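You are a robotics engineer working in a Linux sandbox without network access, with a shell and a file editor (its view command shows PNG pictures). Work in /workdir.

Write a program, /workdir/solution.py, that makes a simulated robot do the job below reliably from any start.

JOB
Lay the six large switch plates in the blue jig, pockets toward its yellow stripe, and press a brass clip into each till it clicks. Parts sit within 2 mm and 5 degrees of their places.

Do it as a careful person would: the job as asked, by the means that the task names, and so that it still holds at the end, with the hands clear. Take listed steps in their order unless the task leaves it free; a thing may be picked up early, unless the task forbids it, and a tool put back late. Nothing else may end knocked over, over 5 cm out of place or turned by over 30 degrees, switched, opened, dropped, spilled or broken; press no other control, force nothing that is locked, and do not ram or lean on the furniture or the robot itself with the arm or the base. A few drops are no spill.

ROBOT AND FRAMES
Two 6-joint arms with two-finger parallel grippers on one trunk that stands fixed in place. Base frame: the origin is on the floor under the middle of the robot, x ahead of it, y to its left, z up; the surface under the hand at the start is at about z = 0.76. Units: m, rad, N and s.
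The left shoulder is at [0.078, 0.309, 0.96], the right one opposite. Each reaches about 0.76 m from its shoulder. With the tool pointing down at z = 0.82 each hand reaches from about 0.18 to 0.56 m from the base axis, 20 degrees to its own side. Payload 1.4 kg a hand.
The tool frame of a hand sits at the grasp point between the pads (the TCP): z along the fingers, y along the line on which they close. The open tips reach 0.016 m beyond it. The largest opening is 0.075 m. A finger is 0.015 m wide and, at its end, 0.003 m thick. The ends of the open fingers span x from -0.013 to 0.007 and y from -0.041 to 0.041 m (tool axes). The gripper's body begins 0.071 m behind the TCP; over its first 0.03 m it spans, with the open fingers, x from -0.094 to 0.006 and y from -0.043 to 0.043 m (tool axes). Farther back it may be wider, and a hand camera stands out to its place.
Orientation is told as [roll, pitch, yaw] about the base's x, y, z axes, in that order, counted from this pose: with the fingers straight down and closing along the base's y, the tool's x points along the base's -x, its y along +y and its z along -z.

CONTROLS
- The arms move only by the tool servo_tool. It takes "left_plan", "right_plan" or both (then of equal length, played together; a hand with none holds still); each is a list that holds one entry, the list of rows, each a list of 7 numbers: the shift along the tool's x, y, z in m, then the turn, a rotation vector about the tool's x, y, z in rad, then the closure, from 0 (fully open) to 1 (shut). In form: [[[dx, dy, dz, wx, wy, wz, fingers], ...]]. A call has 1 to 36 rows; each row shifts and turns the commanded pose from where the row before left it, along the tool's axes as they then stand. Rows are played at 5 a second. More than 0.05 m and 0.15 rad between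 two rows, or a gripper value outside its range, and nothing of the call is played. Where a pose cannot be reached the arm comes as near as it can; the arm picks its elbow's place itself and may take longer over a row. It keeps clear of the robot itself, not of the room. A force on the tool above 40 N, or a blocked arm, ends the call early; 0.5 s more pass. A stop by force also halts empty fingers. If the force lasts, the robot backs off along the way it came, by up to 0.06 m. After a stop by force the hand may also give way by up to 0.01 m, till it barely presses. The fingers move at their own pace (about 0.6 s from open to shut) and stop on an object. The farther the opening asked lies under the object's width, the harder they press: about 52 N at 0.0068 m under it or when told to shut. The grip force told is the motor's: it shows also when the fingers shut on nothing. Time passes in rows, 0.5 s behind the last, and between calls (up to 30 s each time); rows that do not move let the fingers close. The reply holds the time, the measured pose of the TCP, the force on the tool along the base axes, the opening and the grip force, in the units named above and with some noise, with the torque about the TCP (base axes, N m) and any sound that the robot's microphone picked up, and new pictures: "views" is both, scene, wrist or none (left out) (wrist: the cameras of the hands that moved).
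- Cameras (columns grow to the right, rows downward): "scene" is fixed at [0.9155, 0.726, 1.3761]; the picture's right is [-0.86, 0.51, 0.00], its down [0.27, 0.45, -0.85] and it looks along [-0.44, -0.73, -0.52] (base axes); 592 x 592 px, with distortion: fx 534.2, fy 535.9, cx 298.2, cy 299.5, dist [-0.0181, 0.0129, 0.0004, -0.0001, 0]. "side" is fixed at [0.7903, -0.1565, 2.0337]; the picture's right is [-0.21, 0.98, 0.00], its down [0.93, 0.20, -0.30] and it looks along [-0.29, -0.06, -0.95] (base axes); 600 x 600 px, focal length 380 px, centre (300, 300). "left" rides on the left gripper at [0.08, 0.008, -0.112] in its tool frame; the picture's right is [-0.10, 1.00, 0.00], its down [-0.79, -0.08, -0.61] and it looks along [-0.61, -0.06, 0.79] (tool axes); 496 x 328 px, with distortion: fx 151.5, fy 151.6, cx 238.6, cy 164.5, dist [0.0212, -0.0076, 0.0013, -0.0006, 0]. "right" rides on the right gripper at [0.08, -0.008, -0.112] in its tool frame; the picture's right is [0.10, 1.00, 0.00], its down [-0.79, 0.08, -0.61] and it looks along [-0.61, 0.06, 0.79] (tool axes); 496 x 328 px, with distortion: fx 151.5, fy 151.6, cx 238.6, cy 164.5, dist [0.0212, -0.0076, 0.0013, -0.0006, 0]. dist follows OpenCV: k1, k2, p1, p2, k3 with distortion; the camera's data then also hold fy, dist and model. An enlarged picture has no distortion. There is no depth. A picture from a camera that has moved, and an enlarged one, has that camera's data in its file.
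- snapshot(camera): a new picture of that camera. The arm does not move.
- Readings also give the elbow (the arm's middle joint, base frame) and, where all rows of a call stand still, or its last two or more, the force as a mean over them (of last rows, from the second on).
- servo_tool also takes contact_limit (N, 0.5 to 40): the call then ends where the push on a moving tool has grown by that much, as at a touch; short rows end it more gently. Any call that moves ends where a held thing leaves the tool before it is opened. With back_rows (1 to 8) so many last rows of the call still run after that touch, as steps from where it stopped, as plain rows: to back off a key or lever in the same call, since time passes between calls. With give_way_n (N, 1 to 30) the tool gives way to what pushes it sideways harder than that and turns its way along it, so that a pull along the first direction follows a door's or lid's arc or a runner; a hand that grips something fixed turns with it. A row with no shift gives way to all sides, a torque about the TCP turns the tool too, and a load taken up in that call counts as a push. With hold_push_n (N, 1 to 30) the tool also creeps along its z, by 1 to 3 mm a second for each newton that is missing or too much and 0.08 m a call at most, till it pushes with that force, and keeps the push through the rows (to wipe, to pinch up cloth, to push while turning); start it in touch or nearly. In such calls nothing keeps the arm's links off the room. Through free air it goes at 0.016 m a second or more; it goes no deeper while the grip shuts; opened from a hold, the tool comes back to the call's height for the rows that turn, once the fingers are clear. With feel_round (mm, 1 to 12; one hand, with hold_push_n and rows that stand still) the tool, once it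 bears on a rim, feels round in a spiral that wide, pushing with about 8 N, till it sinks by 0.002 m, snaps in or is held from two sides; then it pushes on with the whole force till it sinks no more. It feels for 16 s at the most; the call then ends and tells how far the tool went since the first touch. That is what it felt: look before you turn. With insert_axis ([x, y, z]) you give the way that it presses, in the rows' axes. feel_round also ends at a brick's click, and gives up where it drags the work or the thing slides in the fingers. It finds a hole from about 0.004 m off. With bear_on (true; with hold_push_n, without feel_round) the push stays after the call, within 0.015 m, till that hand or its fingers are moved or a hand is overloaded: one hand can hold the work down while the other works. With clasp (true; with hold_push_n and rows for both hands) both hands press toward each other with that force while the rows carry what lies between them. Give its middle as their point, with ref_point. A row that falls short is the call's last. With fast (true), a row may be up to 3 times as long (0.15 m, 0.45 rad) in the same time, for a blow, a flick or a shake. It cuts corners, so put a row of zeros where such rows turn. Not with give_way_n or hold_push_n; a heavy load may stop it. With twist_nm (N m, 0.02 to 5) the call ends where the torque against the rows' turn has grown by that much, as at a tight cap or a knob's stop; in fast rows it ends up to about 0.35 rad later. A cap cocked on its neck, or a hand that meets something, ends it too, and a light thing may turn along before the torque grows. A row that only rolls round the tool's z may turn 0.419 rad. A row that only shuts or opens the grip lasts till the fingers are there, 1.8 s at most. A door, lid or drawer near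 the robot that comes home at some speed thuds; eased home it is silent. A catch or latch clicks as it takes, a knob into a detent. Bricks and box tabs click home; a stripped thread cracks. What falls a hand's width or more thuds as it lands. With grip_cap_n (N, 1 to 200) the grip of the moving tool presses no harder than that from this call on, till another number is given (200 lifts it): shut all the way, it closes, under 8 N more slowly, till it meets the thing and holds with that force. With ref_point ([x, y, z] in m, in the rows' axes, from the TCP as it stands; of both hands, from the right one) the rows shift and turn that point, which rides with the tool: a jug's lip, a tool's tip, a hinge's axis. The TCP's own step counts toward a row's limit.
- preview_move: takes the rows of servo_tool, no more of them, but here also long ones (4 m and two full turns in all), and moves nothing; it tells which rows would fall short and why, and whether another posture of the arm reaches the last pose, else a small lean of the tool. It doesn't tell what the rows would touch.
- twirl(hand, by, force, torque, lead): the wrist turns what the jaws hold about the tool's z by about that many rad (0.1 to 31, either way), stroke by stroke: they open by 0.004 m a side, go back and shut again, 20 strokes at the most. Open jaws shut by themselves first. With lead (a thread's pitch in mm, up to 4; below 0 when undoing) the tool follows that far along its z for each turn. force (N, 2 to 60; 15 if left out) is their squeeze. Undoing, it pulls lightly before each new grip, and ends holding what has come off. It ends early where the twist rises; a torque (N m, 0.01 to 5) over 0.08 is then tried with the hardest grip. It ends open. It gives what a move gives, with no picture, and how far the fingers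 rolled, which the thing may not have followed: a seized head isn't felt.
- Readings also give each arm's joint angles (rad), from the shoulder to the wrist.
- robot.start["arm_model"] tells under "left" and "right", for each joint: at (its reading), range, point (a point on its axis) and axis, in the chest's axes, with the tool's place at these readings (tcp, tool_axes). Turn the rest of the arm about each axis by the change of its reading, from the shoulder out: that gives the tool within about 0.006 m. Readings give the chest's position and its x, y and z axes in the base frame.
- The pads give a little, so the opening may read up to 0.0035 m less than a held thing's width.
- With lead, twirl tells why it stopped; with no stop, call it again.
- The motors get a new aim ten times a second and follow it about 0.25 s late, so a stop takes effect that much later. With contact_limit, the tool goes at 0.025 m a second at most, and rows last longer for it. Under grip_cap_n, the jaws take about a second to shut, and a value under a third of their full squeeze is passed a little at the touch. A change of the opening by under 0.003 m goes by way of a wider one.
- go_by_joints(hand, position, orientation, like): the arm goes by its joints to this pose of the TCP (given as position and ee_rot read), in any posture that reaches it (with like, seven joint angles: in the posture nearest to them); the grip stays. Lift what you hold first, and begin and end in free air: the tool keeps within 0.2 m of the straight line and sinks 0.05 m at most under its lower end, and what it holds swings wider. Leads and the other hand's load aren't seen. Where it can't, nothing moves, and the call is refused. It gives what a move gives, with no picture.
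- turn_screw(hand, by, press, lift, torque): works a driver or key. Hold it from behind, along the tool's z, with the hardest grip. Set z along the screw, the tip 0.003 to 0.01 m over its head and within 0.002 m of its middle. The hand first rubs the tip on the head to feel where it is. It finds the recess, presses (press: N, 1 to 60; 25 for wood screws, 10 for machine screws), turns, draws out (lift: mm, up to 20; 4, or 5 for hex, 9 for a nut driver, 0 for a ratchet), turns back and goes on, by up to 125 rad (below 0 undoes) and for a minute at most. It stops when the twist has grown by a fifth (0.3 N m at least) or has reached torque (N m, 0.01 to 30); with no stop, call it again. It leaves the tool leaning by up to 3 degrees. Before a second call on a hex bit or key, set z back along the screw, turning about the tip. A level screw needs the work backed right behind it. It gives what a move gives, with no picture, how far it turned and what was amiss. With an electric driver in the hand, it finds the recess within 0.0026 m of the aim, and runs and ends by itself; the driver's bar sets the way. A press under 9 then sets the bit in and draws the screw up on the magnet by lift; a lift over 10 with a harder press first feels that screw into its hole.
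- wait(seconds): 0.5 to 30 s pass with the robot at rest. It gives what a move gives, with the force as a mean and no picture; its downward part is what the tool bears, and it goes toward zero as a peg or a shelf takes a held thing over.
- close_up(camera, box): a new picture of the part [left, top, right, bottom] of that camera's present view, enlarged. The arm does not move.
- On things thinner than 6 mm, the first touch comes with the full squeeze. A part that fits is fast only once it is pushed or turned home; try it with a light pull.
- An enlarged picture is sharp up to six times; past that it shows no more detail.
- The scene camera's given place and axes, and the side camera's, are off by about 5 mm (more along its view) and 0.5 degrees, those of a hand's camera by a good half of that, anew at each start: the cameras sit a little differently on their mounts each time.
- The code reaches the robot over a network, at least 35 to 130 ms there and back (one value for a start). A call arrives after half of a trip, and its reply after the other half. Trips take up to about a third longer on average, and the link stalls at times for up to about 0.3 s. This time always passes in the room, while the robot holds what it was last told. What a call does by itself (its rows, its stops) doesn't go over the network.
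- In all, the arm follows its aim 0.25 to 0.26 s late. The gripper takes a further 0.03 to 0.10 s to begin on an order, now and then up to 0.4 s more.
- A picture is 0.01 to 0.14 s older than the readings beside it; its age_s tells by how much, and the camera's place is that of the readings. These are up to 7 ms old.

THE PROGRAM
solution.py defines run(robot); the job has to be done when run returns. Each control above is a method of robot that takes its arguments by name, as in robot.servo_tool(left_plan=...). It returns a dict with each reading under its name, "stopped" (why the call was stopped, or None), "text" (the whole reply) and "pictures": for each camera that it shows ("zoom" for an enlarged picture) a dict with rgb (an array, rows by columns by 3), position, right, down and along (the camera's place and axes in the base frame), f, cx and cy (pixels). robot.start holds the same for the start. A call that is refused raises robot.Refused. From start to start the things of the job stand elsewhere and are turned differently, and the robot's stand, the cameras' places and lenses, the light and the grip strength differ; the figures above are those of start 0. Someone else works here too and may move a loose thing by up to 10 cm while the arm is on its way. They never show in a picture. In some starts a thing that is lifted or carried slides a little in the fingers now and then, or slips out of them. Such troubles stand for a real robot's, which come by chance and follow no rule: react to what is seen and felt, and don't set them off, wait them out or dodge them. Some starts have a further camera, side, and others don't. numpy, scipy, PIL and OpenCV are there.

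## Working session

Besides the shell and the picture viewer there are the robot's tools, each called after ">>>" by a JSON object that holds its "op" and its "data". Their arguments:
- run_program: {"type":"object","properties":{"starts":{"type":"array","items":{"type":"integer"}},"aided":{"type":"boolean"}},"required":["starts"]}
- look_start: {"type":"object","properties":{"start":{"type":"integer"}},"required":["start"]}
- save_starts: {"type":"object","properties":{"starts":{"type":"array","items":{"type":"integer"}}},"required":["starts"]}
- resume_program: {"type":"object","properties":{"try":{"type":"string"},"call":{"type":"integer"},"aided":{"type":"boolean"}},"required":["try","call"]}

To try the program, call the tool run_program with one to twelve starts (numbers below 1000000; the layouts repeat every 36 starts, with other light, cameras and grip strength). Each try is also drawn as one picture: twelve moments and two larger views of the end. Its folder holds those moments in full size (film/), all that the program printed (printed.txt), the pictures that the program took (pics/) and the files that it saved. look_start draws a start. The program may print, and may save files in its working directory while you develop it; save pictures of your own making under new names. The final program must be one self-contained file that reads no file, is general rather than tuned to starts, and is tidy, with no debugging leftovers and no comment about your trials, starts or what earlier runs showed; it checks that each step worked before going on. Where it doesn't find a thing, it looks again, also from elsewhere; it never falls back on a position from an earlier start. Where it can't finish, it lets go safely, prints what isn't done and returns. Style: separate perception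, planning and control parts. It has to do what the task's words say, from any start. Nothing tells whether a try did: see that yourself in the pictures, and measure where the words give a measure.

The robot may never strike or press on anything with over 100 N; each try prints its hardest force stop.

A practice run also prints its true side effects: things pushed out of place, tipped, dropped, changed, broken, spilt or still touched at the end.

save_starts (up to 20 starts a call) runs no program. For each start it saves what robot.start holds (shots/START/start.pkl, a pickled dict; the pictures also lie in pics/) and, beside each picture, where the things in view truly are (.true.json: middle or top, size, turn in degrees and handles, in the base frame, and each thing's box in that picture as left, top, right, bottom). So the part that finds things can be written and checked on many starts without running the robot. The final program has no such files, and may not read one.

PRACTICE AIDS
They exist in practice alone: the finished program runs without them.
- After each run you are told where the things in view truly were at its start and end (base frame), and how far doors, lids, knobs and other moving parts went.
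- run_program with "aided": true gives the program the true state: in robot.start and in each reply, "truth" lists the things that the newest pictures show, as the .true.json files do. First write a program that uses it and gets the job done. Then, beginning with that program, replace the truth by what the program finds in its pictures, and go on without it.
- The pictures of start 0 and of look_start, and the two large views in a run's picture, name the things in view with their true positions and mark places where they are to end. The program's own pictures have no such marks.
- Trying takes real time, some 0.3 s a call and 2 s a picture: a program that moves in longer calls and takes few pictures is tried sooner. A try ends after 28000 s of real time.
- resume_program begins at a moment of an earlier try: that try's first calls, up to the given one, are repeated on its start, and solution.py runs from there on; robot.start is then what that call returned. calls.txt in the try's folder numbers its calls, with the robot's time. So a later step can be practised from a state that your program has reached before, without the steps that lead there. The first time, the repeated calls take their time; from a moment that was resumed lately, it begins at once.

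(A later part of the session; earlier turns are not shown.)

```bash
cd /workdir && cat src/b_see.py
```

```text
# ======================================================================
# Perception
# ======================================================================

def line_edges(start, end, pieces, trim, normal=(0, 0, 1), facing=0.0):
    """Pieces of an edge, given in mm, that shows where its face is turned to the camera.

    Each piece is a row of start, end, the face's normal and the least facing.
    """
    start, end = np.array(start, float), np.array(end, float)
    along = (end - start) / np.linalg.norm(end - start)
    stops = np.linspace(start + along * trim, end - along * trim, pieces + 1) * MM
    return [np.r_[a, b, normal, facing] for a, b in zip(stops, stops[1:])]


def rectangle_edges(x0, x1, half_y, z, pieces, trim, walls=0, facing=0.0, y=0.0):
    """Edges of a level rectangle; `walls` is 1 or -1 where they border outer or inner walls."""
    corners = [(x1, y - half_y, z), (x1, y + half_y, z), (x0, y + half_y, z), (x0, y - half_y, z)]
    outward = np.array([(1, 0, 0), (0, 1, 0), (-1, 0, 0), (0, -1, 0)])
    edges = []
    for i in range(4):
        normal = walls * outward[i] if walls else (0, 0, 1)
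        edges += line_edges(corners[i], corners[(i + 1) % 4], pieces[1 - i % 2], trim, normal, facing)
    return edges


@dataclass(eq=False)
class Kind:
    """A kind of part: its size, the turn that maps it on itself, and its edges.

    `lying` holds the standard deviations of its pose on a level face.  A plate is
    large enough for a picture to tell its height; a clip is not.
    """
    name: str
    size: np.ndarray
    period: float
    seat_depth: float
    edges: np.ndarray
    lying: np.ndarray

    @property
    def corners(self):
        return box_corners(self.size[0] / 2, self.size[1] / 2, 0, self.size[2])


def plate_edges():
    return np.array(rectangle_edges(-27.8, 27.8, 12.35, 10, (8, 4), 2)
                    + rectangle_edges(-27.5, 27.5, 12.25, 0, (8, 4), 2, walls=1, facing=0.15)
                    + rectangle_edges(-1.3, 20.55, 6.95, 10, (5, 4), 1))


def clip_edges():
    edges = rectangle_edges(5, 10.3, 6.4, 12, (2, 4), 0.6) + rectangle_edges(-10.3, -5, 6.4, 12, (2, 4), 0.6)
    edges += rectangle_edges(-10.35, 10.35, 6.4, 0, (6, 4), 1, walls=1, facing=0.1)
    for sx, sy in itertools.product((-1, 1), repeat=2):
        for normal in ((sx, 0, 0), (0, sy, 0)):
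            edges += line_edges((sx * 10.5, sy * 6.5, 0), (sx * 10.5, sy * 6.5, 11), 2, 1, normal, 0.1)
    return np.array(edges)


PLATE = Kind("plate", np.array([56, 25, 10]) * MM, 2 * np.pi, 4 * MM, plate_edges(),
             np.array([5 * MM, 5 * MM, 2.5 * MM, 0.015, 0.015, 0.15]))
CLIP = Kind("clip", np.array([21, 13, 12]) * MM, np.pi, 5 * MM, clip_edges(),
            np.array([5 * MM, 5 * MM, 0.3 * MM, 0.008, 0.008, 0.15]))
CLIP_IN_PLATE = make_pose((9.65 * MM, 0, PLATE.size[2] - CLIP.seat_depth))

SLOTS = range(6)
SLOT_PITCH = 42 * MM
JIG_SIZE = np.array([90, 275.2, 12]) * MM
JIG_CORNERS = box_corners(JIG_SIZE[0] / 2, JIG_SIZE[1] / 2, -JIG_SIZE[2], 0)
JIG_OUTLINE = rectangle_edges(-45, 45, 137.6, 0, (6, 24), 6) + rectangle_edges(31.8, 41.2, 120.5, 0, (1, 24), 1)


def slot_pose(slot):
    """Where a plate sits in the jig's frame."""
    return make_pose((0, (slot - 2.5) * SLOT_PITCH, -PLATE.seat_depth))


def seat_pose(kind, slot):
    """Where a part of either kind belongs in the jig's frame."""
    return slot_pose(slot) if kind is PLATE else slot_pose(slot) @ CLIP_IN_PLATE


def jig_edges(filled=()):
    """Edges of the jig, with those of plates in the slots that are filled."""
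    edges = JIG_OUTLINE + rectangle_edges(-45, 45, 137.6, -12, (6, 24), 6, walls=1, facing=0.2)
    for slot in SLOTS:
        y = slot_pose(slot)[1, 3] / MM
        if slot in filled:
            edges += rectangle_edges(-28, 28, 12.5, 6, (4, 2), 2, y=y)
        else:
            edges += rectangle_edges(-28.5, 28.5, 13.05, 0, (4, 2), 2, walls=-1, facing=0.3, y=y)
    return np.array(edges)


class Picture:
    """An enlarged picture, the pose it was taken from, and what the hand hides in it."""

    def __init__(self, shot, pose):
        self.rgb = np.ascontiguousarray(shot["rgb"])
        self.focal, self.centre = shot["f"], np.array([shot["cx"], shot["cy"]]) - 0.5
        self.pose = pose
        self.soft = cv2.GaussianBlur(np.sqrt(self.rgb.astype(np.float32) / 255), (0, 0), 0.7)
        self.hidden = np.ones(self.rgb.shape[:2], np.uint8)
        self.hidden[2:-2, 2:-2] = 0

    def project(self, points):
        local = carry(inverse(self.pose), points)
        return local[..., :2] / np.maximum(local[..., 2:], 1e-3) * self.focal + self.centre

    def scale(self, pose):
        """Pixels to a millimetre at a pose."""
        return self.focal * MM / np.linalg.norm(pose[:3, 3] - self.pose[:3, 3])

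    def silhouette(self, solids, margin):
        """Mask of some convex solids, each given by its corners, widened by `margin` pixels."""
        mask = np.zeros_like(self.hidden)
        for corners in solids:
            hull = cv2.convexHull(np.round(self.project(corners).clip(-1e4, 1e4)).astype(np.int32))
            cv2.fillConvexPoly(mask, hull, 1)
            cv2.polylines(mask, [hull], True, 1, 2 * int(margin) + 1)
        return mask

    def hide_hand(self, tool, opening, doubt):
        solids = [box_corners(0.05, 0.08, -0.09, -0.058) + (-0.04, 0, 0)]
        for side in (-1, 1):
            for pair in zip(FINGER_SECTIONS, FINGER_SECTIONS[1:]):
                solids.append([(x, side * (opening / 2 + y), z) for z, thickness, back in pair
                               for x in (TIP_FRONT, back) for y in (0, thickness)])
        self.hidden |= self.silhouette([carry(tool, solid) for solid in solids], 2 + doubt * self.focal / 0.14)

    def sample(self, image, pixels, outside=0):
        pixels = pixels.astype(np.float32)
        return cv2.remap(image, pixels[..., 0], pixels[..., 1], cv2.INTER_LINEAR, borderValue=outside)

    @cached_property
    def colours(self):
        """How much each pixel is jig blue, and how much brass or yellow, from 0 to 1."""
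        red, green, blue = cv2.split(cv2.GaussianBlur(self.rgb.astype(np.float32), (0, 0), 0.8))
        blueness, yellowness = (blue - red) / (blue + 15), (green - blue) / (red + 15)
        return np.dstack([(blueness - 0.3) / 0.15 + 0.5, (yellowness - 0.25) / 0.1 + 0.5]).clip(0, 1)


@dataclass
class Fit:
    """A fitted pose, the share of its edges in view, and the share of those that was confirmed."""
    pose: np.ndarray
    score: float
    seen: float


def find_edges(image, hidden, ends, reach):
    """For each projected piece of edge: the nearest clear image edge, its normal and weight."""
    along = ends[:, 1] - ends[:, 0]
    normal = along[:, ::-1] * (1, -1) / (np.linalg.norm(along, axis=1, keepdims=True) + 1e-9)
    radius = int(2 * reach + 2)
    steps = np.arange(-radius - 1, radius + 2)
    stations = ends[:, None, 0] + along[:, None] * ((np.arange(7) + 0.5) / 7)[:, None]
    grid = (stations[:, :, None] + normal[:, None, None] * steps[:, None]).reshape(-1, len(steps), 2)
    grid = grid.astype(np.float32)
    profile = cv2.remap(image, grid[..., 0], grid[..., 1], cv2.INTER_LINEAR, borderMode=cv2.BORDER_REPLICATE)
    profile = profile.reshape(len(ends), 7, len(steps), -1).mean(1)
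    covered = cv2.remap(hidden, grid[..., 0], grid[..., 1], cv2.INTER_NEAREST, borderValue=1)
    covered = covered.reshape(len(ends), 7, -1).any(1)[:, 1:-1]
    slope, steps = np.linalg.norm(profile[:, 2:] - profile[:, :-2], axis=2), steps[1:-1]
    peak = np.zeros(slope.shape, bool)
    peak[:, 1:-1] = (slope[:, 1:-1] >= slope[:, 2:]) & (slope[:, 1:-1] > slope[:, :-2])
    peak &= ~covered
    best = np.argmax(peak * np.sqrt(slope) * np.exp(-0.5 * (steps / reach) ** 2), 1).clip(1, len(steps) - 2)
    rows = np.arange(len(ends))
    before, at, after = (slope[rows, best + i] for i in (-1, 0, 1))
    offset = steps[best] + np.clip(0.5 * (before - after) / (before - 2 * at + after - 1e-9), -0.5, 0.5)
    in_view = ~covered[:, radius]
    weight = np.clip(at / 0.03, 0, 1) ** 2 * peak[rows, best] * in_view
    return ends.mean(1) + normal * offset[:, None], normal, weight, in_view


def fit_edges(picture, edges, start, spread, reaches, image=None, covers=()):
    """Align a model's edges with the picture, held to the start by six standard deviations."""
    image = picture.soft if image is None else image
    hidden = picture.hidden | picture.silhouette(covers, 3)
    view, stiffness, pose = inverse(picture.pose), np.asarray(spread, float) ** -2, start
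    for reach in reaches:
        middles = (edges[:, :3] + edges[:, 3:6]) / 2
        sight = carry(inverse(pose), picture.pose[:3, 3]) - middles
        shown = (sight * edges[:, 6:9]).sum(1) > edges[:, 9] * np.linalg.norm(sight, axis=1)
        if not shown.any():
            return Fit(pose, 0.0, 0.0)
        middles = middles[shown]
        ends = picture.project(carry(pose, edges[shown, :6].reshape(-1, 2, 3)))
        target, normal, weight, in_view = find_edges(image, hidden, ends, reach)
        scale = max(reach / 2.5, 0.5)
        for _ in range(4):
            local = carry(view @ pose, middles)
            miss = ((picture.project(carry(pose, middles)) - target) * normal).sum(1)
            pull = np.c_[normal, -(normal * local[:, :2]).sum(1) / local[:, 2]] * picture.focal / local[:, 2:]
            pull = pull @ (view @ pose)[:3, :3]
            jacobian = np.c_[pull, np.cross(middles, pull)]
            weighted = jacobian.T * weight / (scale ** 2 + miss ** 2) / 4
            pose = nudged(pose, -np.linalg.solve(weighted @ jacobian + np.diag(stiffness),
                                                 weighted @ miss + stiffness * step_between(start, pose)))
    confirmed = (np.sqrt(weight) * (np.abs(miss) < max(1.0, 0.3 * picture.scale(pose)))).sum()
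    return Fit(pose, confirmed / max(in_view.sum(), 1), in_view.mean())


def edge_field(image, valid, blur):
    """Direction of an image's edges as a doubled angle, near 1 in length where they are clear."""
    image = cv2.GaussianBlur(image, (0, 0), blur)
    down, across = cv2.Sobel(image, -1, 0, 1) * blur / 8, cv2.Sobel(image, -1, 1, 0) * blur / 8
    dd, da, aa = (down * down).sum(2), (down * across).sum(2), (across * across).sum(2)
    valid = cv2.erode(valid.astype(np.uint8), np.ones((5, 5), np.uint8)) > 0
    noise = max(0.004, 3 * np.sqrt(np.median((dd + aa)[valid]))) if valid.any() else 1.0
    directions = np.dstack([aa - dd, -2 * da]) * (valid / (dd + aa + noise ** 2))[..., None]
    return cv2.GaussianBlur(directions.astype(np.float32), (0, 0), blur)


class Overhead:
    """A square of a level plane as seen in a picture; rows run along x, columns along y."""

    def __init__(self, picture, centre, half, z, cell):
        self.picture, self.cell = picture, cell
        reach = int(half / cell)
        rows, columns = np.mgrid[-reach:reach + 1, -reach:reach + 1] * cell
        self.points = np.dstack([rows + centre[0], columns + centre[1], np.full(rows.shape, z)])
        self.pixels = picture.project(self.points)
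        self.valid = picture.sample(picture.hidden.astype(np.float32), self.pixels, 1) < 0.01

    def warp(self, image):
        return self.picture.sample(image, self.pixels)

    def peaks(self, score, spacing, count):
        """The cells where a score is highest, at least `spacing` apart, with that score."""
        score = score.astype(np.float32)
        for _ in range(count):
            row, column = map(int, np.unravel_index(score.argmax(), score.shape))
            yield (row, column), score[row, column]
            cv2.circle(score, (column, row), int(spacing / self.cell), -1.0, -1)

    def search(self, features, stencil, yaws, spacing, count):
        """The best matches of a stencil, each as score and pose."""
        size, half = len(features), len(stencil(0, self.cell)) // 2
        padded = (fft.next_fast_len(size + 2 * half, True),) * 2
        spectrum = fft.rfft2(features.astype(np.float32), padded, axes=(0, 1))
        scores = []
        for yaw in yaws:
            template = fft.rfft2(stencil(yaw, self.cell)[::-1, ::-1].astype(np.float32), padded, axes=(0, 1))
            scores.append(fft.irfft2((spectrum * template).sum(2), padded)[half:half + size, half:half + size])
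        scores = np.array(scores)
        return [(score, make_pose(self.points[cell], rot_z(yaws[scores[:, cell[0], cell[1]].argmax()])))
                for cell, score in self.peaks(scores.max(0), spacing, count)]


def jig_stencil(yaw, cell):
    half = int(0.165 / cell)
    x, y, _ = np.moveaxis(np.dstack([*(np.mgrid[-half:half + 1, -half:half + 1] * cell),
                                     np.zeros((2 * half + 1,) * 2)]) @ rot_z(yaw), 2, 0)
    body = (abs(x) < JIG_SIZE[0] / 2) & (abs(y) < JIG_SIZE[1] / 2)
    stripe = (abs(x - 0.0365) < 0.008) & (abs(y) < 0.12)
    around = (abs(x) < JIG_SIZE[0] / 2 + 0.02) & (abs(y) < JIG_SIZE[1] / 2 + 0.02) & ~body
    return np.dstack([(body & ~stripe) * 1.0 - around, 3.0 * stripe]) / body.sum()


def outline_stencil(kind):
    """Stencil of the edges on a part's top face."""
    top = kind.edges[kind.edges[:, 8] == 1]

    def stencil(yaw, cell):
        half = int(np.hypot(*kind.size[:2]) / 2 / cell) + 2
        starts, ends = top[:, :3] @ rot_z(yaw).T, top[:, 3:6] @ rot_z(yaw).T
        doubled = 2 * np.arctan2(*(ends - starts)[:, 1::-1].T)
        template = np.zeros((2 * half + 1, 2 * half + 1, 2))
        for share in (np.arange(6) + 0.5) / 6:
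            cells = np.round((starts + share * (ends - starts))[:, :2] / cell).astype(int) + half
            np.add.at(template, tuple(cells.T), np.c_[np.cos(doubled), np.sin(doubled)])
        return template / (6 * len(top))
    return stencil


def fit_jig(picture, guess):
    """The empty jig, which may be some centimetres from the guess."""
    spread = np.r_[[0.03] * 3, [0.1] * 3]
    masks = cv2.GaussianBlur(picture.colours, (0, 0), 1.5)
    guess = fit_edges(picture, np.array(JIG_OUTLINE), guess, spread, (20, 14, 10, 7, 5, 3), image=masks).pose
    return fit_edges(picture, jig_edges(), guess, spread, (5, 3, 2, 1.5, 1.2))


def track_jig(picture, guess, filled, covers=()):
    """The jig in a close view, where it is within a few millimetres of the guess."""
    reach = 2 * MM * picture.focal / np.linalg.norm(picture.pose[2, 3] - guess[2, 3])
    return fit_edges(picture, jig_edges(filled), guess, [1.5 * MM] * 3 + [0.005] * 3,
                     np.geomspace(max(reach, 2), 1.3, 5), covers=covers)


def find_jig(picture):
    """The jig, found by its colours anywhere before the robot, or None."""
    z = TABLE_Z + JIG_SIZE[2]
    overhead = Overhead(picture, (0.45, 0), 0.4, z, 4 * MM)
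    features = overhead.warp(picture.colours) * overhead.valid[..., None]
    (score, guess), = overhead.search(features, jig_stencil, np.arange(0, 360, 4) * DEG, 0, 1)
    if score < 0.4:
        return None
    fit = fit_jig(picture, guess)
    return fit if fit.score > 0.7 and fit.seen > 0.5 else None


def likeness(picture, kind, poses):
    """How well the colours suit a part at each of some poses, from 0 to 1.

    A plate is neither blue nor brass.  A clip is brass, with a steel ball in its top.
    """
    def shares(image, points):
        pixels = picture.project(np.einsum("nij,ej->nei", poses[:, :3, :3], points) + poses[:, None, :3, 3])
        shown = picture.sample(picture.hidden.astype(np.float32), pixels, 1) < 0.5
        return (picture.sample(image, pixels) * shown).sum(1) / np.maximum(shown.sum(1), 1)

    if kind is PLATE:
        face = np.array(list(itertools.product(np.linspace(-26, 26, 7), (-10.5, 10.5), [10]))) * MM
        return np.clip(1.3 - 1.5 * shares(picture.colours.max(2), face), 0, 1)
    brass = cv2.GaussianBlur(picture.colours[..., 1], (0, 0), 0.5 * picture.scale(poses[0]))
    brightness = picture.rgb.max(2)
    perhaps_brass = np.maximum(picture.colours[..., 1], (brightness > 245) | (brightness < 32))
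    body = np.array([(x, y, z) for x, z in ((-9.5, 2), (-9.5, 11), (-6, 12), (6, 12), (9.5, 11), (9.5, 2))
                     for y in (-5, 0, 5)]) * MM
    ball = np.array([(0, 0, 12), (1.5, 0, 11.5), (-1.5, 0, 11.5), (0, 1.5, 11.5), (0, -1.5, 11.5)]) * MM
    return np.clip(2.5 * shares(perhaps_brass, body) - 1.1, 0, 1) * np.clip(1.3 - 1.3 * shares(brass, ball), 0, 1)


def fit_part(picture, kind, guess, spread=None, slack=1.5 * MM, covers=()):
    """Refine the pose of a part that is within about `slack` of the guess."""
    reaches = np.geomspace(max(slack / MM * picture.scale(guess), 2), 1.3, 5)
    fit = fit_edges(picture, kind.edges, guess, kind.lying if spread is None else spread, reaches, covers=covers)
    fit.score *= likeness(picture, kind, fit.pose[None])[0]
    return fit


def around(pose, *choices):
    """All poses got by nudging one with up to six lists of steps, one list for each axis."""
    steps = np.array(list(itertools.product(*choices, *[[0.0]] * (6 - len(choices)))))
    changes = np.tile(np.eye(4), (len(steps), 1, 1))
    changes[:, :3, :3], changes[:, :3, 3] = Rotation.from_rotvec(steps[:, 3:]).as_matrix(), steps[:, :3]
    return pose @ changes


def fit_best(picture, kind, guesses, spread=None, count=3, covers=()):
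    """Fit a part from those few of many guessed poses whose edges suit the picture best."""
    directions = edge_field(picture.soft, picture.hidden == 0, max(0.8, 0.45 * picture.scale(guesses[0])))
    turns, places = guesses[:, :3, :3], guesses[:, None, :3, 3]
    starts, ends, normals = (np.einsum("nij,ej->nei", turns, kind.edges[:, i:i + 3]) for i in (0, 3, 6))
    sight = picture.pose[:3, 3] - places - starts
    shown = (sight * normals).sum(2) > kind.edges[:, 9] * np.linalg.norm(sight, axis=2)
    starts, ends = picture.project(starts + places), picture.project(ends + places)
    doubled = 2 * np.arctan2(*np.moveaxis(ends - starts, 2, 0))
    found = picture.sample(directions, (starts + ends) / 2)
    agreement = (found[..., 0] * np.cos(doubled) + found[..., 1] * np.sin(doubled)) * shown
    scores = agreement.sum(1) / np.sqrt(shown.sum(1) + 10) * likeness(picture, kind, guesses)
    fits, corners = [], np.einsum("nij,ej->nei", turns, kind.corners) + places
    for _ in range(count):
        best = scores.argmax()
        fits.append(fit_part(picture, kind, guesses[best], spread, 1 * MM, covers=covers))
        scores[np.abs(corners - corners[best]).max((1, 2)) < 3 * MM] = -np.inf
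    return max(fits, key=lambda fit: fit.score)


def fit_lying(picture, kind, guess):
    """Refine the pose of a loose part from a close view."""
    steps = np.arange(-5, 6) * MM
    heights = np.array([-4, -1, 2]) * MM if kind is PLATE else [0]
    return fit_best(picture, kind, around(guess, steps, steps, heights, [0], [0], (-0.06, 0, 0.06)))


def fit_held(picture, kind, guess, quarter, thorough):
    """Refine the pose of a part in the fingers, which close along its y axis if `quarter` is even.

    One picture does not tell how deep the part sits, so that is kept.  If `thorough`,
    it may have slid far across the fingers or turned between them.
    """
    axis = 1 - quarter % 2
    spread = np.array([2 * MM, 2 * MM, 0.3 * MM, 0.01, 0.01, 0.01])
    spread[axis], spread[3 + axis] = 0.4 * MM, 0.02

    def search(slides, turns):
        steps = [slides * MM, slides * MM, [0], [0], [0]]
        steps[axis], steps[3 + axis] = [0], turns
        return fit_best(picture, kind, around(guess, *steps), spread)

    if not thorough:
        return fit_part(picture, kind, guess, spread, 0.8 * MM)
    fit = search(np.arange(-3, 3.1, 0.5), [0])
    if fit.score < 0.75:
        slid = search(np.arange(-12, 12.1, 0.5), np.arange(-8, 9) * 0.05)
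        if slid.score > max(fit.score + 0.2, 0.7):
            return slid
    return fit


def plate_candidates(picture, centre, half, floor):
    overhead = Overhead(picture, centre, half + 0.03, floor + PLATE.size[2], 1 * MM)
    edges = edge_field(overhead.warp(picture.soft), overhead.valid, 0.8)
    calm = np.clip(1.6 - 2 * cv2.blur(np.linalg.norm(edges, axis=2), (25, 25)), 0, 1)
    steps = np.arange(-3, 4) * 1.2 * MM
    for score, pose in overhead.search(edges * calm[..., None], outline_stencil(PLATE), np.arange(0, 360, 5) * DEG, 0.012, 8):
        if score > 0.15:
            yield around(raised(pose, -PLATE.size[2]), steps, steps, [0], [0], [0], (-0.05, 0, 0.05, np.pi))


def clip_candidates(picture, centre, half, floor):
    overhead = Overhead(picture, centre, half + 0.02, floor + CLIP.size[2] / 2, 1 * MM)
    brass = overhead.warp(picture.colours[..., 1])
    blobs = cv2.GaussianBlur(brass, (0, 0), 6) - cv2.GaussianBlur(brass, (0, 0), 16)
    steps = np.arange(-5, 6) * MM
    for cell, score in overhead.peaks(blobs, 0.012, 8):
        if score > 0.2:
            start = make_pose((*overhead.points[cell][:2], floor))
            yield around(start, steps, steps, [0], [0], [0], np.arange(0, 180, 10) * DEG)


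def find_parts(picture, kind, centre, half, floor=TABLE_Z):
    """Upright parts of a kind within about `half` of a place, the surest first."""
    candidates = plate_candidates if kind is PLATE else clip_candidates
    fits = [fit_best(picture, kind, guesses, count=2) for guesses in candidates(picture, centre, half, floor)]
    found = []
    for fit in sorted(fits, key=lambda fit: -fit.score):
        if fit.score > 0.7 and fit.seen > 0.8 and all(distance(fit.pose, f.pose) > kind.size[1] for f in found):
            found.append(fit)
    return found


class Clutter:
    """A map of where the table has looked plain, apart from the parts found on it."""

    CENTRE, HALF, CELL = np.array([0.45, 0.0]), 0.55, 2 * MM

    def __init__(self):
        self.level = np.ones((2 * int(self.HALF / self.CELL) + 1,) * 2, np.float32)

    def add(self, picture, solids):
        overhead = Overhead(picture, self.CENTRE, self.HALF, TABLE_Z, self.CELL)
        image = cv2.GaussianBlur(picture.soft, (0, 0), 1.0)
        contrast = np.abs(cv2.Laplacian(image, -1, ksize=5)).max(2) * (picture.silhouette(solids, 10) == 0)
        level = overhead.warp(cv2.dilate(contrast, np.ones((3, 3))))
        near = np.linalg.norm(overhead.points - picture.pose[:3, 3], axis=2) < 0.45
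        self.level = np.where(overhead.valid & near, np.minimum(self.level, level), self.level)

    def at(self, points):
        """The share of some points of the table that did not look plain."""
        cells = np.round((points[:, :2] - self.CENTRE) / self.CELL).astype(int) + len(self.level) // 2
        return (self.level[tuple(cells.clip(0, len(self.level) - 1).T)] > 0.5).mean()


def find_fingertips(picture, jig):
    """Pixels of the two fingertips against the jig, left one first, or None."""
    face = [(x, y, 0) for x in (-0.04, 0.027) for y in (-0.12, 0.12)]
    backdrop = picture.silhouette([carry(jig, face)], 0)
    fingers = cv2.morphologyEx((picture.colours[..., 0] < 0.5) * backdrop, cv2.MORPH_OPEN, np.ones((3, 3)))
    count, labels, stats, _ = cv2.connectedComponentsWithStats(fingers)
    if count < 3:
        return None
    tips = []
    for label in 1 + np.argsort(stats[1:, cv2.CC_STAT_AREA])[-2:]:
        top = stats[label, cv2.CC_STAT_TOP]
        column = np.nonzero(labels[top:top + 4] == label)[1].mean()
        if top < 4 or not backdrop[top - 4, int(column)]:
            return None
        tips.append((column, top - 0.5))
    return np.array(sorted(tips))


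def fingertip_points(opening):
    """The points of the tool that `find_fingertips` sees."""
    return np.array([(TIP_FRONT, side * (opening / 2 + 2 * MM), TIP_Z) for side in (-1, 1)])


class Calibration:
    """Fits both arm models and the jig's place to views of the jig and of the fingertips."""

    def __init__(self, models):
        self.models = models
        self.jig_views = {model: [] for model in models}
        self.tip_views = {model: [] for model in models}
        self.touch_views = {model: [] for model in models}
        self.jig = None

    def add_jig(self, model, q, play, picture, pose):
        self.jig_views[model].append((q, play, inverse(picture.pose) @ pose))
        if self.jig is None:
            self.jig = make_pose((*pose[:2, 3], TABLE_Z + JIG_SIZE[2]), rot_z(yaw_of(pose)))

    def add_tips(self, model, opening, picture, pixels):
        self.tip_views[model].append((opening, (pixels - picture.centre) / picture.focal))

    def add_touch(self, model, picture, pose):
        """Note a view of the jig taken while the fingertips rest on it."""
        self.touch_views[model].append(inverse(pose) @ picture.pose)

    def misses(self, model, jig):
        """How far the model misses each of its views, in standard deviations."""
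        mount, misses = model.mount, []
        for q, play, seen in self.jig_views[model]:
            miss = step_between(jig, model.actual(q, play) @ mount @ seen)
            misses.append(miss / (0.4 * MM, 0.4 * MM, 0.5 * MM, 0.002, 0.004, 0.0015))
        for camera in self.touch_views[model]:
            misses.append(carry(camera @ inverse(mount), [(0, 0, TIP_Z)])[:, 2] / (0.1 * MM))
        for opening, rays in self.tip_views[model]:
            local = carry(inverse(mount), fingertip_points(opening))
            misses.append((local[:, :2] / local[:, 2:] - rays).ravel() / 0.001)
        return misses

    def solve(self, models):
        count = len(ArmModel.TYPICAL)
        start = self.jig

        def residuals(x):
            self.jig = nudged(start, (x[0] * 0.01, x[1] * 0.01, 0, 0, 0, x[2] * 0.02))
            terms = [x[3:]]
            for model, errors in zip(models, x[3:].reshape(-1, count)):
                model.errors = ArmModel.TYPICAL + errors * ArmModel.SPREAD
                terms += [miss / (1 + (miss / 3) ** 2) ** 0.25 for miss in self.misses(model, self.jig)]
            return np.concatenate(terms)

        x = np.concatenate([np.zeros(3)] + [(m.errors - ArmModel.TYPICAL) / ArmModel.SPREAD for m in models])
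        residuals(least_squares(residuals, x, max_nfev=25, ftol=1e-4).x)
```

```bash
cd /workdir && cat src/c_plan.py
```

```text
# ======================================================================
# Planning
# ======================================================================

def park_joints(side):
    return np.array([0.75 * side, 0.1, 0.0, -0.15, 0.0, 0.0])


def view_pose(model, point, yaw, tilt, span, angle=18 * DEG, roll=0.0):
    """Tool pose whose camera is `span` from a point and sees it `angle` off the tool's z.

    The fingertips are 30 degrees off; points at smaller angles are clear of them.
    """
    rotation = hand_rotation(yaw, tilt, roll)
    sight = rotation @ (-np.sin(angle), 0, np.cos(angle))
    return make_pose(np.asarray(point) - span * sight - rotation @ model.mount[:3, 3], rotation)


def lowest_point(model, tool):
    """Height above the table of the fingertips or the camera, whichever is lower."""
    tip, camera = carry(tool, [(0, 0, TIP_Z), model.mount[:3, 3]])[:, 2]
    return min(tip, camera - 0.02) - TABLE_Z


def plan_view(model, point, span, tilt=0.0, turn=0.0, roll=0.0, angle=18 * DEG, clearance=0.04):
    """A pose that views the point much as asked and that the arm reaches, or None."""
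    for more_span, more_tilt in itertools.product((0, 0.04, 0.08, 0.14, 0.2), np.arange(0, 45, 5) * DEG):
        if tilt + more_tilt < 42 * DEG:
            pose = view_pose(model, point, model.bearing(point) + turn, tilt + more_tilt, span + more_span, angle, roll)
            out = np.hypot(*(pose[:2, 3] - model.base[:2]))
            if model.slack(pose) > 0.05 and lowest_point(model, pose) > clearance and out > 0.2 and pose[0, 3] > 0.24:
                return pose
    return None


def plan_lift(model, pose, height):
    """The pose `height` higher, drawn in toward the shoulder as far as the arm needs."""
    inward = rot_z(model.bearing(pose[:3, 3])) @ (-1, 0, 0)
    options = [make_pose(inward * pull) @ raised(pose, height) for pull in np.arange(0, 0.1, 0.002)]
    return next((option for option in options if model.slack(option) > 0), max(options, key=model.slack))


def survey_points(model, shift=0.0):
    """Places on the table that together cover one arm's reach; `shift` moves them between those."""
    rings = ((0.3, (-40, 0, 40)), (0.41, (42, 18, -6, -30)), (0.52, (-28, -8, 12, 32)), (0.64, (26, 10, -6, -22)))
    return [model.base * (1, 1, 0) + rot_z(-model.side * (bearing + 10 * shift) * DEG) @ (out + 0.05 * shift, 0, TABLE_Z)
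            for out, bearings in rings for bearing in bearings]


@dataclass(eq=False)
class Part:
    """A loose part where it was last seen, and the grasps that failed on it."""
    kind: Kind
    pose: np.ndarray
    failed: list = field(default_factory=list)


class Obstacles:
    """Boxes to keep clear of, each given by the pose of its foot and its size."""

    def __init__(self, boxes):
        self.frames = np.array([inverse(pose @ make_pose((0, 0, size[2] / 2))) for pose, size in boxes])
        self.halves = np.array([size / 2 for _, size in boxes])

    def room(self, points):
        """Least distance of some points from the boxes; below 0 inside one."""
        local = np.einsum("bij,pj->pbi", self.frames[:, :3, :3], points) + self.frames[:, :3, 3]
        return (np.abs(local) - self.halves).max(2).min()


HOVER = 0.018
TILTS = np.arange(0, 49, 3) * DEG
SEATING_TILTS = TILTS[:8]


@dataclass
class Grasp:
    """A way to hold a part: the hand faces `quarter` right angles from the part's x axis."""
    kind: Kind
    quarter: int
    tilt: float
    ahead: float = 0.0
    gap: float = 7 * MM

    @property
    def width(self):
        return self.kind.size[1 - self.quarter % 2]

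    @property
    def hold(self):
        """The tool's pose in the part's frame; for seating, the fingertips stay clear of the seat's rim."""
        height = self.kind.size[2] - 4.8 * MM if self.tilt <= SEATING_TILTS[-1] else 3.5 * MM
        upright = 1 - self.tilt / (45 * DEG)
        corner = rot_z(self.quarter * np.pi / 2) @ (self.ahead - upright * TIP_FRONT, 0, height)
        rotation = hand_rotation(self.quarter * np.pi / 2, self.tilt)
        return make_pose(corner - rotation @ (TIP_FRONT, 0, TIP_Z), rotation)

    @property
    def outline(self):
        """Points on the opened fingers and under the camera, in the tool frame."""
        fingers = [(x, side * (self.width / 2 + y), z) for z, thickness, back in FINGER_SECTIONS[:3]
                   for x in np.linspace(back, TIP_FRONT, 4) for y in (0, self.gap + thickness) for side in (-1, 1)]
        return np.array(fingers + [(0.095, y, -0.098) for y in (-0.025, 0, 0.025)])


@dataclass
class Move:
    """One arm takes a part to a goal: its seat in a slot or, with no slot, a spot on the table."""
    cost: float
    model: ArmModel
    part: Part
    grasp: Grasp
    goal: np.ndarray
    slot: int = None
    held: np.ndarray = None


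def backed_off(tool, length):
    return nudged(tool, (0, 0, -length, 0, 0, 0))


def plan_glide(model, tool, gap=7 * MM):
    """A far and a near pose from which the hand glides down and outward to `tool`.

    On that way no joint stands still or turns back, so that their friction is predictable.
    """
    outward = rot_z(model.bearing(tool[:3, 3]))
    return [make_pose(outward @ offset) @ tool for offset in ((-0.016, 0.005 * model.side, 0.024), (-0.36 * gap, 0, 0.006))]


def clear_of_trunk(model, tool):
    return all(x > 0.16 for x in carry(tool, [model.mount[:3, 3], ArmModel.TOOL])[:, 0])


def strain(model, tool):
    """The cost of working at a pose: the straighter the elbow, the coarser the arm moves."""
    if model.slack(tool) < 0.02 or not clear_of_trunk(model, tool) or model.slack(plan_glide(model, tool)[0]) < 0:
        return np.inf
    return (min(model.motors(tool)[2] + 0.4, 0) / 0.3) ** 2


def tilt_cost(tilt):
    return (tilt / 0.3) ** 2 + 0.3 * (tilt > 0)


def plan_grasps(model, part, obstacles):
    """The grasps that an arm can make on a part, each with its cost, the cheapest first."""
    options = []
    if np.hypot(*(part.pose[:2, 3] - model.base[:2])) > 0.8:
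        return options
    for quarter, shift in itertools.product(range(4), (0, -1, 1, -2, 2)):
        for tilt in TILTS:
            grasp = Grasp(part.kind, quarter, tilt, shift * part.kind.size[quarter % 2] / 7)
            tool = part.pose @ grasp.hold
            effort = strain(model, tool)
            if effort < np.inf:
                for grasp.gap in np.array([7, 5, 3.5, 2.5]) * MM:
                    lack = max(2 * MM - obstacles.room(carry(tool, grasp.outline)), 0)
                    if not lack:
                        break
                cost = effort + tilt_cost(tilt) + 0.8 * abs(shift) + 0.5 * (quarter % 2) + (7 * MM - grasp.gap) / (2.5 * MM)
                options.append((cost + lack / (0.3 * MM) + 3 * part.failed.count((model.side, quarter)), grasp))
                if tilt >= SEATING_TILTS[-1] and effort < 1:
                    break
    return sorted(options, key=lambda option: option[0])


def seating_cost(model, grasp, jig, slot):
    """The cost of putting a part held like this in a slot, and the pose in which it would sit."""
    seat = jig @ seat_pose(grasp.kind, slot)
    seats = [seat @ make_pose(rotation=rot_z(turn)) for turn in np.arange(0, 6, grasp.kind.period)]
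    effort, seat = min(((strain(model, seat @ grasp.hold), seat) for seat in seats), key=lambda pair: pair[0])
    return 2 * effort if effort < 2.3 and grasp.tilt <= SEATING_TILTS[-1] else np.inf, seat


def plan_seating(model, part, grasps, jig, slot):
    """The cheapest move that takes a part straight to a slot, or None."""
    best = None
    for cost, grasp in grasps:
        if best and cost >= best.cost:
            break
        if grasp.tilt <= SEATING_TILTS[-1]:
            more, seat = seating_cost(model, grasp, jig, slot)
            if cost + more < (best.cost if best else np.inf):
                best = Move(cost + more, model, part, grasp, seat, slot)
    return best


def seating_holds(models, kind, jig, slot):
    """The cheapest holds with which a slot can be served, each as cost, arm and hold."""
    holds = []
    for model, quarter in itertools.product(models, range(4)):
        grasps = [Grasp(kind, quarter, tilt) for tilt in SEATING_TILTS]
        holds.append(min(((tilt_cost(grasp.tilt) + seating_cost(model, grasp, jig, slot)[0], model, grasp.hold)
                          for grasp in grasps), key=lambda hold: hold[0]))
    return [hold for hold in holds if hold[0] < min(cost for cost, _, _ in holds) + 2.5]


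def free_spots(kind, obstacles, clutter):
    """Places on the table where a part can be put down and taken up again at any angle."""
    radius = np.hypot(*kind.size[:2]) / 2 + 0.02
    disc = np.array([(x, y, 5 * MM) for x, y in itertools.product(np.linspace(-radius, radius, 17), repeat=2)
                     if np.hypot(x, y) <= radius])
    grid = itertools.product(np.arange(0.26, 0.6, 0.02), np.arange(-0.5, 0.51, 0.02), [TABLE_Z])
    return [spot for spot in np.array(list(grid)) if clutter.at(spot + disc) < 0.012 and obstacles.room(spot + disc) > 0]


def plan_spot(model, tool, hold, spots, next_holds, toward):
    """Where to put down a part held at `tool` so that one of the next holds can take over, or None."""
    facing = np.arctan2(-hold[0, 1], hold[1, 1])
    spots = sorted(spots, key=lambda spot: np.linalg.norm(spot - tool[:3, 3]) + np.linalg.norm(spot - toward))
    for limit in (0.6, 2.3):
        for spot, turn in itertools.product(spots, np.array([0, 30, -30, 60, -60, 90, -90]) * DEG):
            goal = make_pose(spot, rot_z(model.bearing(spot) + turn - facing))
            if (strain(model, goal @ hold) < limit and any(strain(other, goal @ then) < limit for _, other, then in next_holds)
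                    and all(model.slack(step) > -0.01 and clear_of_trunk(model, step)
                            for step in plan_carry(model, tool, goal @ hold, 0.028))):
                return goal
    return None


def plan_staging(model, part, grasps, spots, next_holds, toward):
    """The cheapest move of a part to a free spot from where one of the next holds can take over."""
    tried = set()
    for cost, grasp in grasps:
        if grasp.quarter not in tried and cost < grasps[0][0] + 3:
            tried.add(grasp.quarter)
            goal = plan_spot(model, part.pose @ grasp.hold, grasp.hold, spots, next_holds, toward)
            if goal is not None:
                return Move(cost, model, part, grasp, goal)
    return None


def upright_holds(models, kind):
    return [(0.0, model, Grasp(kind, quarter, 0).hold) for model in models for quarter in range(4)]


def plan_move(models, grasps, slots, jig, spots):
    """The next move, given for each part the grasps of each arm; None if no part can be moved."""
    parts = [part for part in grasps if any(grasps[part].values())]
    if not parts:
        return None
    kind = parts[0].kind
    holds = [seating_holds(models, kind, jig, slot) for slot in slots]
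    direct, costs = {}, np.zeros((len(parts), len(slots)))
    for (i, part), (j, slot) in itertools.product(enumerate(parts), enumerate(slots)):
        moves = filter(None, (plan_seating(model, part, grasps[part][model], jig, slot) for model in models))
        direct[i, j] = min(moves, key=lambda move: move.cost, default=None)
        staged = min((options[0][0] + then + (5 if model is taker else 6 + 4 * options[0][1].tilt)
                      for model, options in grasps[part].items() if options for then, taker, _ in holds[j]), default=100)
        if direct[i, j] and direct[i, j].cost > staged:
            direct[i, j] = None
        costs[i, j] = (direct[i, j].cost if direct[i, j] else staged) + distance(part.pose, jig @ slot_pose(slot))

    for i, j in sorted(zip(*linear_sum_assignment(costs)), key=lambda pair: costs[pair]):
        if direct[i, j]:
            return direct[i, j]
        model, options = min(((m, o) for m, o in grasps[parts[i]].items() if o), key=lambda pair: pair[1][0][0])
        for next_holds in (holds[j], upright_holds(models, kind)):
            move = plan_staging(model, parts[i], options, spots, next_holds, (jig @ slot_pose(slots[j]))[:3, 3])
            if move:
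                return move
    return None


def squared(held, quarter):
    """A part's pose in the tool frame once the closing fingers have centred and squared it."""
    across = held[:3, 1 - quarter % 2]
    turn = Rotation.from_rotvec(np.cross(across * np.sign(across[1]), (0, 1, 0))).as_matrix()
    return make_pose(held[:3, 3] * (1, 0, 1), turn @ held[:3, :3])


def plan_carry(model, start, goal, height):
    """Tool poses that lift a held part, take it across level, and end `height` over the goal."""
    turns = [model.motors(pose) for pose in (start, goal)]
    sweep = (turns[1] - turns[0]) @ (1, 0, 0, 0, 0, 1)
    sweep += wrapped(np.arctan2(*goal[1::-1, 1]) - np.arctan2(*start[1::-1, 1]) - sweep)
    unturned = make_pose(goal[:3, 3], rot_z(-sweep) @ goal[:3, :3])
    rest = Rotation.from_matrix(unturned[:3, :3] @ start[:3, :3].T).as_rotvec()
    count = int(max(distance(start, goal) / 0.022, abs(sweep) / 0.12)) + 1
    way = []
    for share in np.linspace(0, 1, count + 1):
        place = start[:3, 3] + share * (goal[:3, 3] - start[:3, 3])
        rotation = rot_z(share * sweep) @ Rotation.from_rotvec(share * rest).as_matrix() @ start[:3, :3]
        way.append(plan_lift(model, make_pose((*place[:2], goal[2, 3]), rotation), height))
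    return way


def plan_insertions(model, kind, seat, held):
    """Ways to seat a held part, as lists of tool poses, the easiest for the arm first.

    The arm is too coarse to hit the seat outright.  So one corner of the part dips
    into it, is drawn against both walls, and the part is then levelled there.
    """
    stages = np.array([(3.5, 3, 1), (3.5, -4, 1), (-4.5, -4, 1), (-4.5, -4.5, 0)])
    ways = []
    for signs in np.array(list(itertools.product((-1, 1), repeat=2))):
        corner = np.r_[signs * kind.size[:2] / 2, 0]
        dip = 2.6 * MM / kind.size[1::-1] * signs[::-1] * (-1, 1)
        way = []
        for inward, height, share in stages:
            pose = nudged(seat, (0, 0, 0, *dip * share, 0))
            aim = corner + np.r_[-signs * inward * MM, kind.seat_depth + height * MM]
            way.append(make_pose(carry(seat, aim) - carry(pose, corner)) @ pose @ inverse(held))
        if min(map(model.slack, way)) > 0:
            ways.append(way)
    return sorted(ways, key=lambda way: -model.motors(way[0])[2])
```

```bash
cd /workdir && cat src/d_ctl.py src/z_debug.py build.py dev/ed.py dev/lib.py
```

```text
# ======================================================================
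# Control of one arm
# ======================================================================

def read_pose(position, angles):
    return make_pose(position, Rotation.from_euler("xyz", angles).as_matrix() @ POINTING_DOWN)


def camera_pose(shot):
    axes = np.column_stack([shot["right"], shot["down"], shot["along"]])
    return make_pose(shot["position"], Rotation.from_matrix(axes).as_matrix())


def between(a, b, step, turn):
    """Poses on the straight way from a to b, ending with b."""
    change = step_between(a, b)
    count = int(np.ceil(max(np.linalg.norm(change[:3]) / step, np.linalg.norm(change[3:]) / turn, 1e-6)))
    return [nudged(a, change * (i + 1) / count) for i in range(count)]


class Arm:
    """One arm with its hand and camera.  Poses are actual ones unless called nominal."""

    # How far friction makes each joint trail its aim.
    LAG = np.array([3.7, 15.5, 10.0, 10.0, 9.5, 6.8]) * 1e-3
    MOST_ROWS = 36

    def __init__(self, robot, name):
        self.robot, self.name = robot, name
        self.side = 1 if name == "left" else -1
        self.lens = robot.start["pictures"][name]
        self.aim = read_pose(robot.start[name + "_position"], robot.start[name + "_ee_rot"])
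        self.model = ArmModel(self.side, inverse(self.aim) @ camera_pose(self.lens))
        self.q, self.play = self.model.solve(self.aim), np.zeros(6)
        self.opening, self.closure = robot.start[name + "_opening"], 0.0
        self.mount_doubt = 8 * MM
        self.lift, self.clicked = 0.0, False

    @property
    def pose(self):
        return self.model.actual(self.q, self.play)

    def holds(self, width):
        return self.closure == 1 and -4.5 * MM < self.opening - width < 1.5 * MM

    @staticmethod
    def miss(pose, target):
        return np.r_[target[:3, 3] - pose[:3, 3], Rotation.from_matrix(target[:3, :3] @ pose[:3, :3].T).as_rotvec()]

    def read(self, reply):
        q = self.model.solve(read_pose(reply[self.name + "_position"], reply[self.name + "_ee_rot"]))
        self.play = np.clip(self.play + (q - self.q) / 0.004, -1, 1)
        self.q, self.opening, self.lift = q, reply[self.name + "_opening"], reply[self.name + "_force"][2]
        for sound in re.findall("snap|click|pop", str(reply.get("heard"))):
            self.clicked = sound != "pop"

    def look(self, points, margin=0.0):
        """An enlarged picture that shows these points with some margin round them."""
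        camera = self.pose @ self.model.mount
        local = carry(inverse(camera), points)
        depth = np.maximum(local[:, 2:], 0.02)
        pixels = local[:, :2] / depth * self.lens["f"] + (self.lens["cx"], self.lens["cy"])
        border = margin / depth * self.lens["f"]
        frame = np.array(self.lens["rgb"].shape[1::-1], float)
        low, high = (pixels - border).min(0).clip(0, frame), (pixels + border).max(0).clip(0, frame)
        size = frame * np.clip(((high - low) / frame).max(), 1 / 6, 0.9)
        corner = np.clip((low + high - size) / 2, 0, frame - size)
        shot = self.robot.close_up(camera=self.name, box=[*map(float, corner), *map(float, corner + size)])
        picture = Picture(shot["pictures"]["zoom"], camera)
        picture.hide_hand(self.pose, self.opening, self.mount_doubt)
        return picture

    def play_rows(self, aims, rest=0, **options):
        """Send the motors through nominal poses, then rest for some rows; gives the last reply."""
        steps, last = [], self.aim
        for aim in aims:
            for pose in between(last, aim, 0.048, 0.145):
                steps.append(step_between(last, pose))
                last = pose
        rows = [[*map(float, step), float(self.closure)] for step in steps + [np.zeros(6)] * rest]
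        for first in range(0, len(rows), self.MOST_ROWS):
            options[self.name + "_plan"] = [rows[first:first + self.MOST_ROWS]]
            reply = self.robot.servo_tool(**options)
            self.read(reply)
            if reply["stopped"] or "out of reach" in reply["text"]:
                self.aim = self.model.nominal(self.q)
                raise Setback(f"the {self.name} arm stopped: {reply['stopped'] or 'out of reach'}")
        self.aim = last
        return reply

    def follow(self, joints, rest=1, **options):
        """Go through these motor angles, aiming ahead of each joint by its lag."""
        aims, at = [], self.q
        for q in joints:
            aims.append(self.model.nominal(q + self.LAG * np.clip((q - at) / 0.003, -1, 1)))
            at = np.clip(at, q - 0.003, q + 0.003)
        return self.play_rows(aims, rest, **options)

    def swing(self, q):
        """Go by the joints, for long moves high above the table."""
        count = int(np.abs(q - self.q) @ (12, 12, 9, 7, 7, 6)) + 1
        self.follow([self.q + (q - self.q) * (i + 1) / count for i in range(count)])

    def travel(self, *poses, step=0.03, rest=1):
        """Go along straight lines through these poses."""
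        way, last = [], self.pose
        for pose in poses:
            way += between(last, pose, step, 0.12)
            last = pose
        self.follow([self.model.motors(pose) for pose in way], rest)

    def rise(self, clearance):
        """Lift the hand that far above the table, drawing it in where the arm is stretched."""
        lack = clearance - lowest_point(self.model, self.pose)
        if lack > 5 * MM:
            self.travel(plan_lift(self.model, self.pose, lack), rest=0)

    def set_opening(self, opening, rest=2):
        self.closure = float(np.clip(1 - opening / FULL_OPENING, 0, 1))
        self.play_rows([], rest)

    def press(self, start, depth):
        """Push down by aiming `depth` under a nominal pose; the soft joints turn that into force."""
        self.play_rows(between(self.aim, raised(start, -depth), 3 * MM, 0.05), rest=1)

    def relax(self):
        """Aim where the arm is, so that it stops pushing."""
        self.play_rows(between(self.aim, self.model.nominal(self.q), 8 * MM, 0.05))

    def approach(self, target, tolerance, gap=7 * MM, tries=4):
        """Glide to a pose, again and again with a corrected aim until the hand is within `tolerance`.

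        Gives the largest miss in units of the tolerance, and the correction that was in use.
        """
        trim = np.zeros(3)
        for attempt in range(tries):
            aim = make_pose(trim) @ target
            far, near = plan_glide(self.model, aim, gap)
            self.travel(*[near] * (attempt > 0), far, near, aim, step=5 * MM)
            miss = target[:3, 3] - self.pose[:3, 3]
            DBG('approach', name=self.name, miss=rot_z(-self.model.bearing(target[:3, 3])) @ miss, attempt=attempt, q=self.q)
            if (np.abs(miss) < tolerance).all() or attempt == tries - 1:
                return np.abs(miss / tolerance).max(), make_pose(trim)
            trim = np.clip(trim + 0.8 * miss, -6 * MM, 6 * MM)


# ---- development harness (never part of the final file)
import pickle, traceback, time
np.set_printoptions(precision=3, suppress=True, linewidth=200)
LOG = []; LIMIT = 1400
STATE = dict(t=0.0, calls=0, truth=None)
def DBG(tag, **kw):
    e = dict(tag=tag, t=STATE['t'], call=STATE['calls'])
    for k, v in kw.items():
        if isinstance(v, Picture):
            v = dict(png=cv2.imencode('.jpg', v.rgb, [cv2.IMWRITE_JPEG_QUALITY, 97])[1], f=v.focal, centre=v.centre, pose=v.pose, hidden=cv2.imencode('.png', v.hidden)[1])
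        elif isinstance(v, Fit): v = dict(vars(v))
        elif isinstance(v, Kind): v = v.name
        elif isinstance(v, np.ndarray): v = v.astype(np.float32) if v.size > 100 else v.copy()
        e[k] = v
    LOG.append(e)
class Proxy:
    def __init__(s, robot): s._r = robot; s.start = robot.start; s.Refused = robot.Refused; STATE['truth'] = robot.start.get('truth')
    def __getattr__(s, n):
        f = getattr(s._r, n)
        def g(**kw):
            if STATE['t'] > LIMIT: raise KeyError('debug time limit')
            r = f(**kw); STATE['calls'] += 1; STATE['t'] = r.get('t', STATE['t'])
            LOG.append(dict(tag='call', n=n, t=STATE['t'], call=STATE['calls'], kw=kw, r={k: v for k, v in r.items() if k != 'pictures'}))
            return r
        return g
def guarded(body):
    def run(robot):
        t0 = time.process_time()
        try: body(Proxy(robot))
        except Exception: print(traceback.format_exc()[-900:])
        finally:
            pickle.dump(LOG, open('log.pkl', 'wb')); print('t %.0f calls %d cpu %.0f' % (STATE['t'], STATE['calls'], time.process_time() - t0))
    return run
if 'run' in globals(): run = guarded(run)
import sys,re
parts=['a_head','b_see','c_plan','d_ctl','e_job']
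src=''.join(open(f'/workdir/src/{p}.py').read() for p in parts)
if len(sys.argv)>1 and sys.argv[1]=='final':
    src=''.join(l for l in src.splitlines(True) if 'DBG(' not in l)
else:
    src+=open('/workdir/src/z_debug.py').read()
    for a in sys.argv[1:]: src+=open(f'/workdir/src/{a}.py').read()
open('/workdir/solution.py','w').write(src); compile(src,'s','exec')
import re
def sub(f,a,b,n=1):
    p=f'/workdir/src/{f}.py'; s=open(p).read(); assert s.count(a)>=1,(f,a[:60]); assert n==0 or s.count(a)==n,(f,a[:60],s.count(a)); open(p,'w').write(s.replace(a,b))
def fn(f,name,new,cls=False):
    p=f'/workdir/src/{f}.py'; s=open(p).read()
    m=re.search(r'^( *)(def|class) '+name+r'\b.*\n(?:\1 .*\n|\n(?=\n*\1 ))*',s,re.M); assert m,name
    e=m.end()
    if not new: e+=len(re.match(r'\n*',s[e:]).group())
    open(p,'w').write(s[:m.start()]+(new.strip('\n')+'\n' if new else '')+s[e:])
import sys,pickle,glob; sys.path.insert(0,'/workdir')
from mont import mont
for p in ['a_head','b_see','c_plan','d_ctl','e_job']: exec(open(f'/workdir/src/{p}.py').read())
np.set_printoptions(precision=3,suppress=True,linewidth=200)
def DBG(*a,**k): pass
def log(run): return pickle.load(open(glob.glob(f'/workdir/runs/{run}/log.pkl')[0],'rb'))
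def pic(d):
    p=Picture(dict(rgb=cv2.imdecode(d['png'],1),f=d['f'],cx=d['centre'][0]+.5,cy=d['centre'][1]+.5),d['pose']); p.hidden=cv2.imdecode(d['hidden'],0); return p
def draw(p,items=(),k=1,text=''):
    im=cv2.resize(p.rgb[...,::-1],None,fx=k,fy=k,interpolation=cv2.INTER_CUBIC)
    cs,_=cv2.findContours(cv2.resize(p.hidden,None,fx=k,fy=k),cv2.RETR_LIST,cv2.CHAIN_APPROX_NONE); cv2.drawContours(im,cs,-1,(0,160,0),1)
    for edges,pose in items:
        mid=(edges[:,:3]+edges[:,3:6])/2; s=carry(inverse(pose),p.pose[:3,3])-mid; sh=(s*edges[:,6:9]).sum(1)>edges[:,9]*np.linalg.norm(s,axis=1)
        for a,b in p.project(carry(pose,edges[sh,:6].reshape(-1,2,3))):
            cv2.line(im,tuple((((a*.7+b*.3+.5)*k-.5)*16).astype(int)),tuple((((a*.3+b*.7+.5)*k-.5)*16).astype(int)),(0,0,255),1,cv2.LINE_AA,4)
    cv2.putText(im,text,(4,14),0,0.45,(0,0,0),3);cv2.putText(im,text,(4,14),0,0.45,(0,255,255),1)
    return im
TR=pickle.load(open('/workdir/dev/truth.pkl','rb'))
```

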